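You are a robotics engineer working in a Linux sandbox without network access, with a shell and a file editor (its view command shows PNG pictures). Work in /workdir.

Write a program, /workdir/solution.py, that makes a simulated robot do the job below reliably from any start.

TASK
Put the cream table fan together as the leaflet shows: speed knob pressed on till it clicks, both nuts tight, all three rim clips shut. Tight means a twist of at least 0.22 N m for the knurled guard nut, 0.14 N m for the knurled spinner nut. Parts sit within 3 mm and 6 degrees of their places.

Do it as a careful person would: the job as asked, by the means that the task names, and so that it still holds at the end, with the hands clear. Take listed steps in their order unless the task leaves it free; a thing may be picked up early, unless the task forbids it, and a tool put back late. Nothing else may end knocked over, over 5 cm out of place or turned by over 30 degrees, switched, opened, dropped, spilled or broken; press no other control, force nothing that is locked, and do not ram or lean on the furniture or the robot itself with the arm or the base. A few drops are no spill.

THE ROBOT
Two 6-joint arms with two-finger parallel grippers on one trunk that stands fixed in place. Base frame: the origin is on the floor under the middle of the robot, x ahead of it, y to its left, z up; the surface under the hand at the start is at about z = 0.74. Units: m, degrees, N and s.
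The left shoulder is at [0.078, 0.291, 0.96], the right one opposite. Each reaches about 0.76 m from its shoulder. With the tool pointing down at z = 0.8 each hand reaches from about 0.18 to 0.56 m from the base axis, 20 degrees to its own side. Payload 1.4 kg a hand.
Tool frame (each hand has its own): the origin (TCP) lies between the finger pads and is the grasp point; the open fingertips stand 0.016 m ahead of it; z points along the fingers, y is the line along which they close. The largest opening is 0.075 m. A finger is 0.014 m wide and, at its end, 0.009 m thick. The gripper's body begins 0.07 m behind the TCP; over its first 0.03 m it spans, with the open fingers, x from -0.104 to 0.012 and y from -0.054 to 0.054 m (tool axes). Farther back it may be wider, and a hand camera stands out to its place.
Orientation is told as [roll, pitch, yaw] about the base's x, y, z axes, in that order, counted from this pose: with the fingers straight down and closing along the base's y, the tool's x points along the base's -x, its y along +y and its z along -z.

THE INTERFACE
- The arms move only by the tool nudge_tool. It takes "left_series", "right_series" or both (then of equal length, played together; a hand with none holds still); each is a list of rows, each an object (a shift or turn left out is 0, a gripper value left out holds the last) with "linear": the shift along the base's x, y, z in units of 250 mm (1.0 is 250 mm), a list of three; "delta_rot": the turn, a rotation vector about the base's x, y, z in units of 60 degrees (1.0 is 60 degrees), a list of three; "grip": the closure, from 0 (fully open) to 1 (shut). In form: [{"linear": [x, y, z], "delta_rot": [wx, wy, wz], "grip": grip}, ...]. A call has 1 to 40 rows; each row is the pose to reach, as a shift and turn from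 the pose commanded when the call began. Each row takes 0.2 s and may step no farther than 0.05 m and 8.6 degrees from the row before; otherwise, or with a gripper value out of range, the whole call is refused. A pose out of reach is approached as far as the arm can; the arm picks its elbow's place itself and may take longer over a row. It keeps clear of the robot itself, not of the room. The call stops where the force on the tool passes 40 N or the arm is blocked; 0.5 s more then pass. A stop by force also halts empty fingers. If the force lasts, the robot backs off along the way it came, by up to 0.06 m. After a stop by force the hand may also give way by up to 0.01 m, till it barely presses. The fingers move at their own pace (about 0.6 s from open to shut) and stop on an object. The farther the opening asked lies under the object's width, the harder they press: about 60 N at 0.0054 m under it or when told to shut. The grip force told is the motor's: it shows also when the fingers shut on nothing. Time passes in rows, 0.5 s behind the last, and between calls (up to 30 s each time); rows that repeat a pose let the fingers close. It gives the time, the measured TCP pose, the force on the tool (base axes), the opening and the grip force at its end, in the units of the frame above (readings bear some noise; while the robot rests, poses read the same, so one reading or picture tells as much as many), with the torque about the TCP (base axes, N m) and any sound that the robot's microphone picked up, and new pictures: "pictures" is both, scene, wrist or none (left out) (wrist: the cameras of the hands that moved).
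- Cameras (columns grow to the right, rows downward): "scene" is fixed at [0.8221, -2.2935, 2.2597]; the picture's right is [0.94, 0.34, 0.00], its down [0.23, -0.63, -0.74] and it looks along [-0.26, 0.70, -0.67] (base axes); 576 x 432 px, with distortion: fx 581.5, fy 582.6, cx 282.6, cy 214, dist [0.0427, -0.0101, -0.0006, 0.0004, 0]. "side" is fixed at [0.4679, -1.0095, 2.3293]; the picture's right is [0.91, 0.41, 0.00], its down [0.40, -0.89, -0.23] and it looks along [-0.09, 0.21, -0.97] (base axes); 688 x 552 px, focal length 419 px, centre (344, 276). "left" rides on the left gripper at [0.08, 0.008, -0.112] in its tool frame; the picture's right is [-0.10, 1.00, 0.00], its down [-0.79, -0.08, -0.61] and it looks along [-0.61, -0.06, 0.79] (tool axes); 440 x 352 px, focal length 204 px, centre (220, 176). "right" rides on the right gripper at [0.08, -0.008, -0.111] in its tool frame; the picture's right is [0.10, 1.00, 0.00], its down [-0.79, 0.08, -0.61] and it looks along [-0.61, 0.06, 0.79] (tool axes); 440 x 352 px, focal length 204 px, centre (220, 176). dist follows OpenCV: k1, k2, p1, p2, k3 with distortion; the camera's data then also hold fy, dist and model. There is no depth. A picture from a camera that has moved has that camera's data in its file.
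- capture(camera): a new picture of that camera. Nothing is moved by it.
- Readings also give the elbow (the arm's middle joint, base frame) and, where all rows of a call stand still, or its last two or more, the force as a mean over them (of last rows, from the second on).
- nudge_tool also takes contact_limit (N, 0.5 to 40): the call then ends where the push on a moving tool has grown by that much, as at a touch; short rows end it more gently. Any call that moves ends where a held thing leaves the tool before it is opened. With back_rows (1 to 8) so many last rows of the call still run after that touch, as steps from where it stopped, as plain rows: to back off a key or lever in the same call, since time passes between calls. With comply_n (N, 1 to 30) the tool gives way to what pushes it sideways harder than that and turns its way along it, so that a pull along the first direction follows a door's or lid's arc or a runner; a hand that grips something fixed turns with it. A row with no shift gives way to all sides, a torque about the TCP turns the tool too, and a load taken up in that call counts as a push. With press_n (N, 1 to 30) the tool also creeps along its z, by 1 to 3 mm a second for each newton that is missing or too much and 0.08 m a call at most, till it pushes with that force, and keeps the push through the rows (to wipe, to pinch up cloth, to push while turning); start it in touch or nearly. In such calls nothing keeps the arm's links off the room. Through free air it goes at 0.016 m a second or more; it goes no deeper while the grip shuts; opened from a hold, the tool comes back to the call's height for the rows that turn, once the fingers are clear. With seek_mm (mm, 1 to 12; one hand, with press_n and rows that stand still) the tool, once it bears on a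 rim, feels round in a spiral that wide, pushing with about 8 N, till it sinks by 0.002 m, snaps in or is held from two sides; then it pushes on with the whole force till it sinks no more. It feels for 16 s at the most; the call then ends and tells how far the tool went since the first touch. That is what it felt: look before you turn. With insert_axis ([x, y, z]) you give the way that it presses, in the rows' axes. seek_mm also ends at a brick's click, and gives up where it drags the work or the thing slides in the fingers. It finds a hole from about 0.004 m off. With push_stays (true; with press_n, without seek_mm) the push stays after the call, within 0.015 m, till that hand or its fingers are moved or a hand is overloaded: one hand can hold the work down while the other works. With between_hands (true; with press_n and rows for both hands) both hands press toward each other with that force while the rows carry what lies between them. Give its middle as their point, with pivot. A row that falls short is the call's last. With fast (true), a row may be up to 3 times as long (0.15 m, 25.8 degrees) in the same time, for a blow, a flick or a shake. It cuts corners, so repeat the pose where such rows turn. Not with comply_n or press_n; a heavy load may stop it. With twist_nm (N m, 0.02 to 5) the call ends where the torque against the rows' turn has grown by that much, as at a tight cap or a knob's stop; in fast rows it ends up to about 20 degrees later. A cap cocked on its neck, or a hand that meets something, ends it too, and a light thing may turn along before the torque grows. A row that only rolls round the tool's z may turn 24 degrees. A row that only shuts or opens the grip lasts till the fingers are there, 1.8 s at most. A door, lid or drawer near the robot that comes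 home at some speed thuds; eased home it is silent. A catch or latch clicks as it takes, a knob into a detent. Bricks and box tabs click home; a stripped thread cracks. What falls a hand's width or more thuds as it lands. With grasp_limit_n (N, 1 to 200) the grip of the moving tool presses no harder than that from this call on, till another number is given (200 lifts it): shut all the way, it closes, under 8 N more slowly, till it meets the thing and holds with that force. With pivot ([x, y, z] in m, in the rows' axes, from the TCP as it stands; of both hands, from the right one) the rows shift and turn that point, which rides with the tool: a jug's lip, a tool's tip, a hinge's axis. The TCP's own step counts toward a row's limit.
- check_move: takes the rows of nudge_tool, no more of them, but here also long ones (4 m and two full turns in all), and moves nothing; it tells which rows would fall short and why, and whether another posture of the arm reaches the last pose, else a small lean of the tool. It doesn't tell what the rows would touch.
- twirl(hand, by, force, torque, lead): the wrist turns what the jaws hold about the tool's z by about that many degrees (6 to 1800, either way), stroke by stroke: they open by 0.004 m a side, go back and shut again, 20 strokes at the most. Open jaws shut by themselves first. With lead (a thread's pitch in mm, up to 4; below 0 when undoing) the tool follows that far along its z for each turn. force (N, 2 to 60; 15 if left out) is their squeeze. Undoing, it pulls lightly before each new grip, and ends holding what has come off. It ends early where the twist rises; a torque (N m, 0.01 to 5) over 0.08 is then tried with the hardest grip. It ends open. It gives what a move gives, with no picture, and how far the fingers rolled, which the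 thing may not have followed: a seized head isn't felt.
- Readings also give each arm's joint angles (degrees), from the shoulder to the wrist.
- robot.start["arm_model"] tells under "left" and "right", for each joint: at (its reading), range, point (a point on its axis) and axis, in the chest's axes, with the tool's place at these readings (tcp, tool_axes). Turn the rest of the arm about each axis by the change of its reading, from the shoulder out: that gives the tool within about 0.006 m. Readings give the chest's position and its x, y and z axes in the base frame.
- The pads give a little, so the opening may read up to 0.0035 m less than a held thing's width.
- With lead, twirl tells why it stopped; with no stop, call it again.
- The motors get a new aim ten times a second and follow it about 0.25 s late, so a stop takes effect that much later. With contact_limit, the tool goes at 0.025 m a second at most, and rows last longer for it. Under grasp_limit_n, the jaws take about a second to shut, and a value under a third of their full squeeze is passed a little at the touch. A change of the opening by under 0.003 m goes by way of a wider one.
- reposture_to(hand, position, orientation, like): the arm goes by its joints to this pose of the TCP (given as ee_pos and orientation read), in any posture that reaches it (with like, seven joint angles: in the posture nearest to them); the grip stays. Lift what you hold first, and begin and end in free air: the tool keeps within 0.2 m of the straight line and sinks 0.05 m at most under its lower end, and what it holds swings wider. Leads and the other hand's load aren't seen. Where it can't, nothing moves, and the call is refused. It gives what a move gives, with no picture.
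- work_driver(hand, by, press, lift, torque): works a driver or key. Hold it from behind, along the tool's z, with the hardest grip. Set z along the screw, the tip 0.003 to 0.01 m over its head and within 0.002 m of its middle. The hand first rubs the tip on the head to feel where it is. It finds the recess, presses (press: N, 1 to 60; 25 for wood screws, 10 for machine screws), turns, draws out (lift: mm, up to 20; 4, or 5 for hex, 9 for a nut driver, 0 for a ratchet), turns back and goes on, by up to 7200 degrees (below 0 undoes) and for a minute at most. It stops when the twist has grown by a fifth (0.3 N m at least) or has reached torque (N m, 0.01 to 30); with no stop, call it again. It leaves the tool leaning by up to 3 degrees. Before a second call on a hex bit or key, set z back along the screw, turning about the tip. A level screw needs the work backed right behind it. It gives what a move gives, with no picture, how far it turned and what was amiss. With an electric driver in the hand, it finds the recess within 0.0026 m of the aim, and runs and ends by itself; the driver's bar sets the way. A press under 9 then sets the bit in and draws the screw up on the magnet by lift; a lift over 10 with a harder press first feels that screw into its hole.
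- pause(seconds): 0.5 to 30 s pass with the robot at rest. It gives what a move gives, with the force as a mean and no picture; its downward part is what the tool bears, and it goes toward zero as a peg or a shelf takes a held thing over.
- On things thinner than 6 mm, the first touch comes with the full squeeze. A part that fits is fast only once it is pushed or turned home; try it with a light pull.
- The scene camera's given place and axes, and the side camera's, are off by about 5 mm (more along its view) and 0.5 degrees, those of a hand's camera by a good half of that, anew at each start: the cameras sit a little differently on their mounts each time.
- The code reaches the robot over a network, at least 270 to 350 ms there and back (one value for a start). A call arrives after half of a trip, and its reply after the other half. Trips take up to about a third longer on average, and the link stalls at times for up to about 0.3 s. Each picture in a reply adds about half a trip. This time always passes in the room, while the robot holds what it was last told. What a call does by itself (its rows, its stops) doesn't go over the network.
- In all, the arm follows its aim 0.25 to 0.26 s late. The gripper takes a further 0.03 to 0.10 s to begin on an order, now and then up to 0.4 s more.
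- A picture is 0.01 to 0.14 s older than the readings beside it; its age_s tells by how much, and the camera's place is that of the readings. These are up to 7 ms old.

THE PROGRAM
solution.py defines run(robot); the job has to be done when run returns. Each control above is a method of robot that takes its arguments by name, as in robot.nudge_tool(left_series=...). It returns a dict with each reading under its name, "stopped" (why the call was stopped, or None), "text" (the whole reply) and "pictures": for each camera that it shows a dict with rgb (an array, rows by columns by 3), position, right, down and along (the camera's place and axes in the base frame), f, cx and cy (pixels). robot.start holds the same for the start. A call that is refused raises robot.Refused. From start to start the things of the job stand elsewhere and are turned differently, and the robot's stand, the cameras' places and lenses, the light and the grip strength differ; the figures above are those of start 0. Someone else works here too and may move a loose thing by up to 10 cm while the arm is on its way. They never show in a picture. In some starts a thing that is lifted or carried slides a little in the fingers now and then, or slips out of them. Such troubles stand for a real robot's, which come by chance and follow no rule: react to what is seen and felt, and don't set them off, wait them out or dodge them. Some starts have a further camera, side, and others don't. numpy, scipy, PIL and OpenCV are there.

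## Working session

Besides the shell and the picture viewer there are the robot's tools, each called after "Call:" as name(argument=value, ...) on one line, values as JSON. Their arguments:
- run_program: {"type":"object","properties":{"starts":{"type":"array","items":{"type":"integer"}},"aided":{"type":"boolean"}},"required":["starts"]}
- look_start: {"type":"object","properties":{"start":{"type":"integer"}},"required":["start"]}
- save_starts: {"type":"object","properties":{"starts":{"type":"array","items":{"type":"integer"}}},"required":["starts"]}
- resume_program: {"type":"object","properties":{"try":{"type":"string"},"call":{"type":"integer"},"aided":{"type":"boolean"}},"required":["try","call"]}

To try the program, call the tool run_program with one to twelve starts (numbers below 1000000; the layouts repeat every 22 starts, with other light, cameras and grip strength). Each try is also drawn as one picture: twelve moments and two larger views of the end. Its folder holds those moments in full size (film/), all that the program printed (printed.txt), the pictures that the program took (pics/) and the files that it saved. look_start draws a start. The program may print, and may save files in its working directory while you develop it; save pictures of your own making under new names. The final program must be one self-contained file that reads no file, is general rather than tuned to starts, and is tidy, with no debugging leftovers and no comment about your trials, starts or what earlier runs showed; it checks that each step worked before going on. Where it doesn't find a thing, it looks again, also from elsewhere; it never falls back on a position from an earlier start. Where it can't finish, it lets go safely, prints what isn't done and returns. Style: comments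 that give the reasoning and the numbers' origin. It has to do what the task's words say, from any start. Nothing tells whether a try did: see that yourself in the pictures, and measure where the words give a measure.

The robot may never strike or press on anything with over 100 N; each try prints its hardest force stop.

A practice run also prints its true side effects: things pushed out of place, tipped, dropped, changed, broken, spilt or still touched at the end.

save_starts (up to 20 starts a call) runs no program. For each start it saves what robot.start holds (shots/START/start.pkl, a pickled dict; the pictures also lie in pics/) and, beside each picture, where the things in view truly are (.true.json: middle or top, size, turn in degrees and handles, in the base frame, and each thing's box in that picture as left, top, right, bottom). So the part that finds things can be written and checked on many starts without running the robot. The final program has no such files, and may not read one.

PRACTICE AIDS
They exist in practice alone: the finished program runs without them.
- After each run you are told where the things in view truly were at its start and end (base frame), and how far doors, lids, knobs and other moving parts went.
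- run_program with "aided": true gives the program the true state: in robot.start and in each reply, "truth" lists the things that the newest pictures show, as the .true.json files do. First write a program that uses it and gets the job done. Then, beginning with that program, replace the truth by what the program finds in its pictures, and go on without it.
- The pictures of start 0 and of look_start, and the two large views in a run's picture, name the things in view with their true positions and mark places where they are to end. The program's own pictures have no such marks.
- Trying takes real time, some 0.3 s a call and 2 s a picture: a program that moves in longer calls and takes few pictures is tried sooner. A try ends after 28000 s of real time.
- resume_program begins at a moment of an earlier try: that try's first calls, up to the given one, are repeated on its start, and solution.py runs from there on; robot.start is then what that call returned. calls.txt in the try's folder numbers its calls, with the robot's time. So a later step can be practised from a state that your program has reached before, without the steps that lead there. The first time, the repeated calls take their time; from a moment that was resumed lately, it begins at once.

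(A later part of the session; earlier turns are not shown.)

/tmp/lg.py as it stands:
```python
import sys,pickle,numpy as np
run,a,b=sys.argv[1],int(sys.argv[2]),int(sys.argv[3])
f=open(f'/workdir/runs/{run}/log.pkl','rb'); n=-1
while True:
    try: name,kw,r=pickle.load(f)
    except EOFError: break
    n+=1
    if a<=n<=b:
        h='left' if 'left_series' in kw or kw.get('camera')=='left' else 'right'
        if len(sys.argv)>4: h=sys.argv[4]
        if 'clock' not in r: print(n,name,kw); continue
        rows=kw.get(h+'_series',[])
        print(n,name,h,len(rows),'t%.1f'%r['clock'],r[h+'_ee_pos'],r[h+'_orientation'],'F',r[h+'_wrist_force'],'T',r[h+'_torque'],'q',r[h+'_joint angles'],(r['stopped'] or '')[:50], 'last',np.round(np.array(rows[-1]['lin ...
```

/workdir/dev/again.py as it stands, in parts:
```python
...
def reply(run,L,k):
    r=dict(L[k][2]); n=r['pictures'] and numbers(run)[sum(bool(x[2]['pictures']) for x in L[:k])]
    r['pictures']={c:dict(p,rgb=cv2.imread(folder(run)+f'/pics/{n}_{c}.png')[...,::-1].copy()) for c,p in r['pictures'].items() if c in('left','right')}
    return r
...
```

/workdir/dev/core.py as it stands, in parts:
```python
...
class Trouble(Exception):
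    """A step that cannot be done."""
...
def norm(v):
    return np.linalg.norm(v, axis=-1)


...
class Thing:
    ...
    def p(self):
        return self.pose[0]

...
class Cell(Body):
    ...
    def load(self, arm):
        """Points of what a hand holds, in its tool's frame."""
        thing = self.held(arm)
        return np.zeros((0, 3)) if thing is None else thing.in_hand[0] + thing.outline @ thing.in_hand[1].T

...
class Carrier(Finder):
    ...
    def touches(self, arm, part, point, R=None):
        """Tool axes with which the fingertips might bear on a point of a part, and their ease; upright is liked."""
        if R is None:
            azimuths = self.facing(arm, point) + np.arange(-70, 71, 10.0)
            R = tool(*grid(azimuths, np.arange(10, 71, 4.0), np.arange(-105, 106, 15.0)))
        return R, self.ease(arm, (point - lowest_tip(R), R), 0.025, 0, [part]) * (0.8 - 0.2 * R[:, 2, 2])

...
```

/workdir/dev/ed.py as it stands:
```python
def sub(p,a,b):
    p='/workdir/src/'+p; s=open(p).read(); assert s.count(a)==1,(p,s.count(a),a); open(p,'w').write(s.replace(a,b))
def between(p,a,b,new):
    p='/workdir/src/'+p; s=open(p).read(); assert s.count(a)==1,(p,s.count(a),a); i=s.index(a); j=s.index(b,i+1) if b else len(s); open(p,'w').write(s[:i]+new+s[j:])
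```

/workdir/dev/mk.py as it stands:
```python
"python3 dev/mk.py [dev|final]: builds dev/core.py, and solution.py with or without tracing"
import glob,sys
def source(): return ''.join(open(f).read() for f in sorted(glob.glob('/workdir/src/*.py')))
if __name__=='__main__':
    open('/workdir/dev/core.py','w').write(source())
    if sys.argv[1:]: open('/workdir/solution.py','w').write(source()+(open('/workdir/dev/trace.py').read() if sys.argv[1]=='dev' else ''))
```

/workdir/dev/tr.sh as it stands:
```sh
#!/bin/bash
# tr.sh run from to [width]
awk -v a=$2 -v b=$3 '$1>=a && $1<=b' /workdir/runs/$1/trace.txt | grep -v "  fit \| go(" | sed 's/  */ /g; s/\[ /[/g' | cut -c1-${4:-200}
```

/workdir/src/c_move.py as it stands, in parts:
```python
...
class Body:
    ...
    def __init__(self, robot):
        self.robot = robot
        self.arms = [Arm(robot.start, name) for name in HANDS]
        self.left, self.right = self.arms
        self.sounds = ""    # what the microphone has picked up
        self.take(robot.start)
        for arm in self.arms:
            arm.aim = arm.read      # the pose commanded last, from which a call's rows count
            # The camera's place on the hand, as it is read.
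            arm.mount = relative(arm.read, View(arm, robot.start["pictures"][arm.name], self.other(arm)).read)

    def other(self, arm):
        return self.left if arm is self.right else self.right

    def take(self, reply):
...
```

```bash
cd /workdir; sed -n 115,340p src/a_base.py
```

```text
# ---------------------------------------------------------------- arms

class Chain:
    """Geometry of a six-joint arm, given at the joint angles `home`."""

    def __init__(self, home, limits, points, axes, tcp, frame):
        self.home, self.limits, self.points, self.axes, self.tcp, self.frame = home, limits, points, axes, tcp, frame

    def moved(self, shift, R):
        return Chain(self.home, self.limits, self.points @ R.T + shift, self.axes @ R.T,
                     R @ self.tcp + shift, R @ self.frame)

    def forward(self, q):
        """TCP, tool axes, and each joint's point and axis, for any stack of joint angles."""
        R, t = np.broadcast_to(np.eye(3), q.shape[:-1] + (3, 3)), np.zeros(q.shape[:-1] + (3,))
        points, axes = [], []
        for i in range(6):
            points.append(R @ self.points[i] + t)
            axes.append(R @ self.axes[i])
            R = R @ turn((q[..., i] - self.home[i])[..., None] * self.axes[i])
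            t = points[-1] - R @ self.points[i]
        return R @ self.tcp + t, R @ self.frame, np.stack(points, -2), np.stack(axes, -2)

    def solve(self, p, R):
        """Joint angles (elbow up) for any stack of poses; NaN where out of reach.

        Joints 2 to 4 are parallel and joints 5 and 6 meet in a point that lies in the
        arm's plane, so the angles follow one after the other."""
        P, A = self.points, self.axes
        normal, z0 = A[1], self.frame[:, 2]
        wrist0 = P[5] + A[5] * ((P[4] - P[5]) @ A[5])
        wrist = p + R @ (self.frame.T @ (wrist0 - self.tcp))
        d1 = angle_about(A[0], np.cross(normal, UP), wrist - P[0])
        undo = turn(-d1[..., None] * A[0])
        wrist, R = apply(undo, wrist - P[0]) + P[0], undo @ R
        side = np.sign(np.cross(normal, z0) @ A[4])
        pitch = angle_about(normal, A[4], side * np.cross(normal, R[..., 2]))
        pitched = turn(pitch[..., None] * normal)
        R = inverse(pitched) @ R
        d5 = angle_about(A[4], z0, R[..., 2])
        d6 = angle_about(A[5], self.frame[:, 0], apply(turn(-d5[..., None] * A[4]), R[..., 0]))
        span = wrist + pitched @ (P[3] - wrist0) - P[1]
        upper, fore = P[2] - P[1], P[3] - P[2]
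        bend = (norm(span) ** 2 - upper @ upper - fore @ fore) / (2 * norm(upper) * norm(fore))
        d3 = np.arccos(np.clip(bend, -1, 1)) - angle_about(normal, upper, fore)
        d2 = angle_about(normal, upper + turn(d3[..., None] * normal) @ fore, span)
        q = self.home + np.stack([d1, d2, d3, pitch - d2 - d3, d5, d6], -1)
        middle = self.limits.mean(1)
        q = middle + wrap(q - middle, 2 * np.pi)
        return np.where((np.abs(bend) < 1)[..., None], q, np.nan)


class Arm:
    """One arm: its readings, and the errors that separate them from the truth."""

    # Rough masses (kg) of the links behind joints 2 to 6; they only shape the sag,
    # whose size is calibrated.
    MASSES = (1.3, 0.9, 0.4, 0.4, 0.7)
    # The errors: 6 joint zeros (rad); the camera's shift (m) and turn (rad) on its mount; the sag
    # of joints 2 to 4 (rad per N m); the shoulder's shift and turn on the trunk.
    EXPECTED = np.r_[np.zeros(12), np.radians([0.05, 0.13, 0.33]), np.zeros(6)]
    SPREAD = np.r_[np.radians([2, 0.5, 0.5, 2, 2, 2]), [0.004] * 3, np.radians([0.25] * 3),
                   np.radians([0.015, 0.05, 0.08]), [0.0015] * 3, np.radians([0.3] * 3)]
    # Play in the gears (rad): the upright first joint trails its motor, the wrist
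    # joints hang to the side that gravity pulls them to.
    TRAIL = np.radians(0.11)
    HANG = np.radians([0, 0, 0, 0.2, 0.25, 0])
    # N m per rad by which a joint's command lies beyond it, from the force that is read in pushes.
    SPRINGS = np.array([80.0, 80.0, 80.0, 10.0, 10.0, 10.0])

    def __init__(self, start, name):
        model = start["arm_model"][name]
        self.name = name
        self.side = 1 if name == "left" else -1
        self.told = Chain(np.radians(model["at"])[REAL_JOINTS], np.radians(model["range"])[REAL_JOINTS],
                          np.array(model["point"])[REAL_JOINTS], unit(np.array(model["axis"])[REAL_JOINTS]),
                          np.array(model["tcp"]), turn(rotvec(np.array(model["tool_axes"]).T))
                          ).moved(np.array(start["chest position"]), np.array(start["chest axes"]).T)
        self.levelled = self.told       # the same arm, once the trunk's own lean is known
        self.q = self.told.home.copy()  # joint readings
        self.trailing = 0.0             # side of the first joint's play, -1 to 1
        self.reserve = 0.0              # reach that is left unused, once the arm has shaken at a stretch
        self.set_errors(self.EXPECTED)

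    def set_errors(self, errors):
        self.errors = errors.copy()
        self.shoulder = self.levelled.points[0]
        R = turn(errors[18:21])
        chain = self.levelled.moved(errors[15:18] + self.shoulder - R @ self.shoulder, R)
        self.forward, self.solve = chain.forward, chain.solve

    def slack(self, q):
        """How much farther (m) the wrist would reach with the elbow straight."""
        P, A = self.told.points, self.told.axes
        upper, fore = P[2] - P[1], P[3] - P[2]
        bend = q[..., 2] - self.told.home[2] + angle_about(A[1], upper, fore)
        return np.nan_to_num((norm(upper) + norm(fore)) * (1 - np.cos(bend / 2)), nan=-1.0)

    def margin(self, q):
        """Degrees by which true joint angles keep from the nearest limit (-99 where out of reach).

        The straight arm is a limit too: each mm of slack beyond the reserve counts as 1.5 degrees."""
        read = q - self.errors[:6]
        room = np.degrees(np.minimum(read - self.told.limits[:, 0], self.told.limits[:, 1] - read))
        return np.nan_to_num(np.minimum(room.min(-1), 1500 * (self.slack(q) - self.reserve)), nan=-99.0)

    def weight(self, q):
        """Torque of gravity about each joint."""
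        _, R, P, A = self.told.forward(q)
        middles = ((P[..., 1, :] + P[..., 2, :]) / 2, (P[..., 2, :] + P[..., 3, :]) / 2,
                   P[..., 3, :], P[..., 4, :], P[..., 5, :] + 0.03 * R[..., 2])
        torque = np.zeros(q.shape)
        for link, (middle, mass) in enumerate(zip(middles, self.MASSES), 1):
            moment = np.cross(middle[..., None, :] - P, -9.8 * mass * UP)
            torque[..., :link + 1] += (moment * A).sum(-1)[..., :link + 1]
        return torque

    def strain(self, q):
        """How far the joints' commands must lie beyond q for the fingertips to push straight down with 1 N."""
        p, R, P, A = self.forward(q)
        return -np.cross(A, (p + 0.016 * R[..., 2])[..., None, :] - P)[..., 2] / self.SPRINGS

    def bias(self, q, trailing):
        """What the true joint angles have beyond the readings q."""
        torque = self.weight(q)
        bias = self.errors[:6] + self.HANG * np.tanh(torque / 0.1)
        bias[..., 0] -= self.TRAIL * trailing
        bias[..., 1:4] += self.errors[12:15] * torque[..., 1:4]
        return bias

    def correct(self, q, trailing, p, R):
        """True pose of something on the hand that is read at p, R."""
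        p0, R0 = self.told.forward(q)[:2]
        p1, R1 = self.forward(q + self.bias(q, trailing))[:2]
        return p1 + R1 @ R0.T @ (p - p0), R1 @ R0.T @ R

    def note(self, reply):
        """Take over the readings of a reply."""
        axes = Rotation.from_euler("xyz", reply[self.name + "_orientation"], degrees=True).as_matrix() @ DOWN
        self.read = np.array(reply[self.name + "_ee_pos"]), axes
        q = np.radians(reply[self.name + "_joint angles"])[REAL_JOINTS]
        finer = self.told.solve(*self.read)     # the pose is told more finely than the angles
        if np.abs(finer - q).max() < 0.02:
            q = finer
        self.trailing = float(np.clip(self.trailing + (q[0] - self.q[0]) / self.TRAIL, -1, 1))
        self.q = q
        self.width = reply[self.name + "_grip_width"]
        self.gripping = reply[self.name + "_grasp_force"] > 5

    def pose(self):
        """True pose of the tool."""
        return self.correct(self.q, self.trailing, *self.read)

    def joints(self):
        """True joint angles."""
        return self.q + self.bias(self.q, self.trailing)

    def reading_for(self, q):
        """The poses that are read when the true joint angles are q."""
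        near = q - self.bias(q - self.errors[:6], self.trailing)
        return self.told.forward(q - self.bias(near, self.trailing))[:2]


# ---------------------------------------------------------------- cameras

class View:
    """A picture of a hand's camera, with the camera's true place."""

    def __init__(self, arm, picture, other):
        self.arm, self.q, self.trailing = arm, arm.q.copy(), arm.trailing
        self.width, self.read_tool = arm.width, arm.read
        self.others = hand_solids(other.pose(), other.width)
        self.rgb = np.asarray(picture["rgb"])[..., :3]
        self.f = picture["f"]
        # The data count from a pixel's corner, the arrays from its middle.
        self.centre = np.array([picture["cx"], picture["cy"]]) - 0.5
        axes = np.array([picture["right"], picture["down"], picture["along"]]).T
        self.read = np.array(picture["position"], float), turn(rotvec(axes))
        self.p, self.R = self.modelled()
        self._levels = self._covered = None

    def modelled(self):
        """The camera's place as the arm's readings and errors give it."""
        p, R = self.arm.correct(self.q, self.trailing, *self.read)
        hand = R @ self.read[1].T @ self.read_tool[1]
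        return p + hand @ self.arm.errors[6:9], turn(hand @ self.arm.errors[9:12]) @ R

    def tool(self):
        """The tool's pose that goes with the camera's place."""
        p, R = self.arm.correct(self.q, self.trailing, *self.read_tool)
        eye, axes = self.modelled()
        return self.p + self.R @ axes.T @ (p - eye), self.R @ axes.T @ R

    def match_up(self, seen, true):
        """Move the camera so that what it shows at one pose comes to be at another."""
        self.p, self.R = compose(true, relative(seen, (self.p, self.R)))

    def levels(self):
        if self._levels is None:
            self._levels = cv2.GaussianBlur(self.rgb.astype(np.float32), (0, 0), 0.5)
        return self._levels

    def covered(self):
        if self._covered is None:
            self._covered = gripper_mask(self, 2)
        return self._covered

    def hidden(self, covers):
        """Pixels that the hands or some convex solids cover."""
        mask = self.covered().astype(np.uint8)
        for solid in list(covers) + self.others:
            if ((solid - self.p) @ self.R[:, 2]).min() > 0.03:
                cv2.fillConvexPoly(mask, cv2.convexHull(self.project(solid).round().astype(np.int32)), 1)
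        return mask > 0

    def project(self, points):
        local = (points - self.p) @ self.R
        return self.f * local[..., :2] / np.maximum(local[..., 2:], 1e-3) + self.centre

    def rays(self, pixels):
        flat = (np.asarray(pixels, float) - self.centre) / self.f
        return unit(np.concatenate([flat, np.ones_like(flat[..., :1])], -1) @ self.R.T)

    def on_plane(self, pixels, z):
        rays = self.rays(pixels)
        return self.p + rays * ((z - self.p[2]) / rays[..., 2:])
```

```bash
cd /workdir; export OMP_NUM_THREADS=1 OPENBLAS_NUM_THREADS=1; dev/tr.sh 046_start329 455 500 200 | grep -v "  fit " | grep -v "None | stops" | head -40;  python3 /tmp/lg.py 046_start329 466 480 right | cut -c1-250; cat > /tmp/u4.py <<'E'
import pickle,glob,numpy as np,collections
C=collections.Counter()
for f in sorted(glob.glob('/workdir/runs/0[34]*/log.pkl')):
    h=open(f,'rb'); n=-1
    while True:
        try: name,kw,r=pickle.load(h)
        except Exception: break
        n+=1; s=r.get('stopped')
        if s and ('blocked' in s or 'passed its limit' in s):
            hand='left' if 'left hand' in s else 'right'; st=int(f.split('start')[1].split('/')[0])
            print(f.split('/')[3],'L%d'%(st%22),n,len(kw.get(hand+'_series',[])),s[:95],r[hand+'_wrist_force'],r[hand+'_joint angles'])
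E
python3 /tmp/u4.py
```

```text
 455 1105 settle(left,[0.451 -0.071 0.913],.) -> 0.001134 
 456 1107 grip(left,0,50,0.0442) -> {} w43.5 F50.9 
 457 1109 lean_on(left,4) -> {} p[450.8 -71.1 911. ] F[-2.6, 4.1, 1.3] 
 458 1118 swing(left,50) -> {} T[-0.15, -0.05, 0.06] az-46 
 459 1121 lean_on(left) -> {} p[453.4 -64.7 912.4] F[0.3, 0.8, 1.5] 
 460 1123 grip(left,0.0562) -> {} w56.2 F0.0 
 461 1123 track_fan((v)) -> None [458.8 -70.4 742.2] y132.0 t0.0 err[0.5 0.5 2.2] y-3.1 tt0 
 461 1123 refit(guard nut,(v),(0.0005,0.0005,0.002,1,1,0)) -> True [458.7 -70.4 892.5] y0.0 t0.2 err[0.4 0.2 0.5] tt0 | on fan [-0. 0.1 150.3] true [0.1 -0.3 152. ] y-232 
 461 1123 measure_nut(left,guard nut,[0. 0. 0.151]) -> -0.0003683 
 463 1128 grip(left,0,50,0.0442) -> {} w43.2 F51.0 
 464 1130 lean_on(left,4) -> {} p[452.3 -71.8 912.6] F[-0.3, 0.9, 4.0] 
 465 1136 !! left stopped in row 14 (left hand): the torque grew by the amount asked; the commanded pose is now the measured one | stopped in row 14 (left hand): the torque grew by the amount asked; t
 465 1136 swing(left,50) -> stopped T[0.41, -0.21, 0.14] az-11 
 466 1138 lean_on(left) -> {} p[452.7 -69.5 913.6] F[-1.3, -1.1, 0.2] 
 467 1139 grip(left,0.0562) -> {} w56.1 F0.0 
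 469 1141 track_fan((v)) -> None [458.6 -71.1 742.2] y132.0 t0.0 err[0.4 -0.2 2.2] y-3.1 tt0 
 469 1141 refit(guard nut,(v),(0.0005,0.0005,0.002,1,1,0)) -> True [458.7 -71.2 893.2] y-0.0 t0.4 err[0.3 -0.6 1.2] tt0 | on fan [-0.1 0.1 151. ] true [0.1 -0.3 152. ] y-247 
 469 1141 measure_nut(left,guard nut,[0. 0. 0.151]) -> 0.0002658 
 469 1141 fit_propeller()
 469 1141 put_on(propeller,[0. 0. 0.169],None,0.0495,0.0335)
 469 1141 fetch(propeller,{},None)
 469 1141 pick(propeller,Plan(1.65 right row9 way32 turn0))
 472 1149 grip(right,0.0636,30) -> {} w64.0 F0.0 
 473 1154 !! right stopped in row 20 (right hand): the arm was blocked; the commanded pose is now the measured one | stops so far: 1 | stopped in row 20 (right hand): the arm was blocked; the commande
 474 1159 XX go the right hand was stopped in row 20 (right hand): the arm was blocked; the commanded pose is now the measured one
 474 1159 XX pick the right hand was stopped in row 20 (right hand): the arm was blocked; the commanded pose is now the measured one
 474 1159 XX fetch the right hand was stopped in row 20 (right hand): the arm was blocked; the commanded pose is now the measured one
 474 1159 XX put_on the right hand was stopped in row 20 (right hand): the arm was blocked; the commanded pose is now the measured one
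 474 1159 XX fit_propeller the right hand was stopped in row 20 (right hand): the arm was blocked; the commanded pose is now the measured one
 475 1159 clear_hands()
 477 1168 fit_propeller()
 477 1168 plan_drag(f) -> Drag(2.03 right [-28. 48.5] [-95.3 -55. 0. ]) 
 477 1168 drag(Drag(2.03 right [-28. 48.5] [-95.3 -55. 0. ]))
 477 1168 touch(right,.,propeller,[-0.028 0.048 0.011],0.007,f)
 478 1174 grip(right,0,30) -> {} w0.0 F23.3 
 481 1183 refit(propeller,(v),(0.004,0.004,0.001,0,0,3),(8,6,4,3,2,1.5)) -> True [696.1 -132.5 736. ] y46.5 t0.0 err[-4.2 3.7 -4. ] y0.5 tt0 
 481 1183 confirm(propeller,(v)) -> None [696.1 -132.5 736. ] y46.5 t0.0 err[-4.2 3.7 -4. ] y0.5 tt0 
 486 1199 settle(right,[0.636 -0.123 0.769],.) -> 0.002005 
 488 1204 lean_on(right,4) -> {} p[637.1 -121.9 758.1] F[1.5, -0.5, 3.0] 
 490 1211 lean_on(right) -> {} p[533.9 -181.7 762.7] F[0.2, -0.7, -1.1] 
466 nudge_tool right 0 t1137.5 [0.3206, -0.3847, 1.0628] [-2.2, -32.1, -13.2] F [0.0, -0.2, 0.4] T [0.01, -0.01, 0.0] q [-17.4, -17.0, 0.0, 102.9, 61.9, 90.0, -3.6]  last 
467 nudge_tool right 0 t1139.0 [0.3206, -0.3847, 1.0628] [-2.2, -32.1, -13.2] F [0.1, -0.1, 0.8] T [0.01, 0.01, -0.01] q [-17.4, -17.0, 0.0, 102.9, 61.9, 90.0, -3.6]  last 
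468 nudge_tool right 0 t1140.8 [0.3206, -0.3847, 1.0628] [-2.2, -32.1, -13.2] F [-0.8, -0.5, 0.1] T [0.0, 0.03, -0.02] q [-17.4, -17.0, 0.0, 102.9, 61.9, 90.0, -3.6]  last 
469 capture {'camera': 'left'}
470 nudge_tool right 0 t1143.3 [0.3207, -0.3846, 1.0628] [-2.2, -32.1, -13.2] F [-0.3, 0.0, 1.1] T [0.0, -0.03, 0.0] q [-17.4, -17.0, 0.0, 102.9, 61.9, 90.0, -3.6]  last 
471 nudge_tool right 0 t1147.6 [0.3206, -0.3846, 1.0628] [-2.2, -32.1, -13.2] F [0.4, 0.0, 0.0] T [0.02, 0.02, -0.01] q [-17.4, -17.0, 0.0, 102.9, 61.9, 90.0, -3.6]  last 
472 nudge_tool right 2 t1148.9 [0.3207, -0.3847, 1.0628] [-2.2, -32.1, -13.2] F [0.0, -0.1, -0.3] T [-0.01, -0.01, -0.02] q [-17.4, -17.0, 0.0, 102.9, 61.9, 90.0, -3.6]  last [0. 0. 0.]
473 nudge_tool right 20 t1154.5 [0.7053, -0.1036, 0.842] [1.9, -53.1, 5.2] F [-3.3, -1.8, 0.7] T [-0.04, 0.01, 0.0] q [18.6, 66.5, 0.0, 47.2, 13.8, 98.8, 8.1] stopped in row 20 (right hand): the arm was blocke last [ 393.1  286.7 -199.6]
474 pause right 0 t1159.3 [0.7054, -0.1034, 0.8432] [1.9, -53.2, 5.2] F [-0.2, 0.1, -0.4] T [-0.02, 0.0, 0.0] q [18.6, 66.4, 0.0, 47.1, 13.7, 98.8, 8.1]  last 
475 capture {'camera': 'scene'}
476 nudge_tool right 4 t1161.4 [0.709, -0.119, 0.8634] [1.8, -54.0, 5.2] F [1.8, 0.1, 0.5] T [0.01, 0.03, -0.03] q [17.0, 63.8, 0.0, 48.1, 14.5, 97.8, 7.0]  last [  0.8 -17.9  16.9]
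477 nudge_tool right 30 t1168.2 [0.3247, -0.3835, 1.0711] [-2.1, -33.2, -13.4] F [0.1, -0.1, 0.6] T [0.0, 0.01, -0.01] q [-16.9, -16.6, 0.0, 101.2, 62.2, 90.2, -2.9]  last [-385.9 -264.   202.9]
478 nudge_tool right 2 t1174.5 [0.3236, -0.3845, 1.0707] [-2.0, -33.3, -13.7] F [0.0, -0.7, -0.5] T [0.0, 0.01, 0.01] q [-17.3, -16.9, 0.0, 101.5, 62.0, 90.0, -3.0]  last [0. 0. 0.]
479 nudge_tool right 28 t1181.1 [0.6645, -0.1183, 0.8618] [34.8, -51.9, -8.4] F [-0.6, -0.2, 0.5] T [-0.02, 0.03, -0.01] q [11.0, 51.9, 0.0, 75.8, -5.4, 71.2, 12.5]  last [ 339.   267.6 -214.8]
480 nudge_tool right 4 t1182.7 [0.6609, -0.0915, 0.8387] [36.2, -51.6, -8.9] F [-0.8, -0.5, 0.1] T [0.03, 0.01, 0.01] q [13.7, 55.1, 0.0, 75.8, -9.2, 72.4, 14.5]  last [ -1.9  26.4 -22. ]
030_start79 L13 78 13 stopped in row 12 (left hand): the force on the tool passed its limit at 43 N (the readings are [-1.0, -0.5, 1.3] [2.9, 24.8, 0.0, 92.2, 55.8, 92.9, -35.0]
030_start79 L13 82 3 stopped in row 3 (left hand): the force on the tool passed its limit at 40 N (the readings are  [1.8, -1.9, 0.8] [11.0, 28.2, 0.0, 93.8, 47.8, 125.0, 23.1]
030_start79 L13 107 13 stopped in row 11 (left hand): the force on the tool passed its limit at 50 N (the readings are [-1.0, -0.7, 1.3] [2.3, 13.4, 0.0, 112.8, 30.2, 105.2, 8.2]
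030_start87 L21 58 16 stopped in row 16 (left hand): the force on the tool passed its limit at 40 N (the readings are [-0.9, 0.7, 0.5] [-17.6, 21.7, 0.0, 107.8, 57.7, 58.2, -77.7]
030_start87 L21 224 15 stopped in row 15 (right hand): the arm was blocked; the commanded pose is now the measured one [-0.4, -1.7, 0.1] [66.0, 65.5, 0.0, 39.2, 30.7, 109.1, 50.1]
032_start131 L21 408 19 stopped in row 19 (right hand): the arm was blocked; the commanded pose is now the measured one [0.9, -0.3, 1.6] [-16.8, -15.4, 0.0, 98.7, 65.8, 90.5, -3.5]
032_start131 L21 419 17 stopped in row 17 (right hand): the arm was blocked; the commanded pose is now the measured one [-1.8, -0.7, -1.8] [10.2, 63.9, 0.0, 43.3, 33.1, 66.8, -61.1]
034_start128 L18 644 20 stopped in row 20 (left hand): the arm was blocked; the commanded pose is now the measured one [-1.7, -0.9, -2.2] [-13.5, 51.7, 0.0, 0.4, 89.7, 90.3, -7.1]
034_start131 L21 166 14 stopped in row 3 (right hand): the force on the tool passed its limit at 40 N (the readings are [-1.0, -2.3, 2.4] [50.0, 75.1, 0.0, 34.6, 24.5, 96.1, 7.4]
034_start131 L21 167 11 stopped in row 7 (right hand): the force on the tool passed its limit at 40 N (the readings are [3.3, 4.6, -1.1] [49.9, 74.0, 0.0, 35.4, 22.2, 96.3, 7.4]
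034_start131 L21 402 19 stopped in row 19 (right hand): the arm was blocked; the commanded pose is now the measured one [-5.5, -1.4, -0.8] [18.8, 67.6, 0.0, 46.5, 16.4, 99.3, 7.5]
034_start131 L21 406 20 stopped in row 20 (right hand): the arm was blocked (hand on something outside); the commanded  [-4.0, -1.7, -1.2] [19.1, 68.5, 0.0, 41.6, 12.8, 99.9, 8.0]
034_start131 L21 421 17 stopped in row 17 (right hand): the arm was blocked; the commanded pose is now the measured one [-1.7, -0.9, -1.1] [8.9, 59.9, 0.0, 41.6, 37.4, 63.5, -61.6]
034_start131 L21 437 6 stopped in row 6 (right hand): the force on the tool passed its limit at 40 N (the readings are [-4.6, -1.2, -2.0] [16.6, 66.8, 0.0, 38.5, 47.0, 84.8, -37.3]
038_start131 L21 426 14 stopped in row 4 (right hand): the force on the tool passed its limit at 40 N (the readings are [4.7, 1.8, -0.6] [18.4, 74.7, 0.0, 41.3, 9.4, 95.8, 5.0]
041_start197 L21 341 7 stopped in row 7 (left hand): the arm was blocked (hand on something outside); the commanded po [-2.8, 1.5, 2.3] [26.5, 67.6, 0.0, 45.2, 55.2, 94.0, 31.8]
041_start197 L21 378 8 stopped in row 8 (left hand): the arm was blocked (hand on something outside); the commanded po [-0.6, 1.7, 3.3] [27.0, 63.5, 0.0, 53.2, 51.1, 99.8, 51.5]
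045_start241 L21 328 1 stopped in row 1 (right hand): the force on the tool passed its limit at 40 N (the readings are [6.6, 2.2, -0.4] [19.2, 74.6, 0.0, 42.7, 9.3, 99.2, 9.0]
046_start285 L21 473 11 stopped in row 11 (right hand): the arm was blocked; the commanded pose is now the measured one [0.3, -0.1, -0.9] [64.8, 48.8, 0.0, 68.4, 24.3, 117.9, 63.9]
046_start285 L21 489 3 stopped in row 3 (right hand): the arm was blocked; the commanded pose is now the measured one [-0.8, -0.9, -1.0] [66.3, 48.3, 0.0, 71.0, 22.1, 119.3, 65.5]
046_start329 L21 473 20 stopped in row 20 (right hand): the arm was blocked; the commanded pose is now the measured one [-3.3, -1.8, 0.7] [18.6, 66.5, 0.0, 47.2, 13.8, 98.8, 8.1]
```

```bash
cd /workdir; export OMP_NUM_THREADS=1 OPENBLAS_NUM_THREADS=1; cat > /tmp/e3.py <<'E'
import sys; sys.path.insert(0,'dev')
from ed import *
sub('c_move.py','''            arm.aim = arm.read
            raise Trouble(f"the {arm.name} hand was {reply['stopped']}")
        return reply
''','''            arm.aim = arm.read
            # An arm that has arrived but still sways is told to be blocked too, with nothing named that it touches.
            if "blocked;" in reply["stopped"] and norm(arm.read[0] - p[-1]) < 0.02:
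                return dict(reply, stopped=None)
            raise Trouble(f"the {arm.name} hand was {reply['stopped']}")
        return reply
''')
E
python3 /tmp/e3.py; python3 dev/mk.py dev; awk 'length>120' src/*.py
```

```text
(no output)
```

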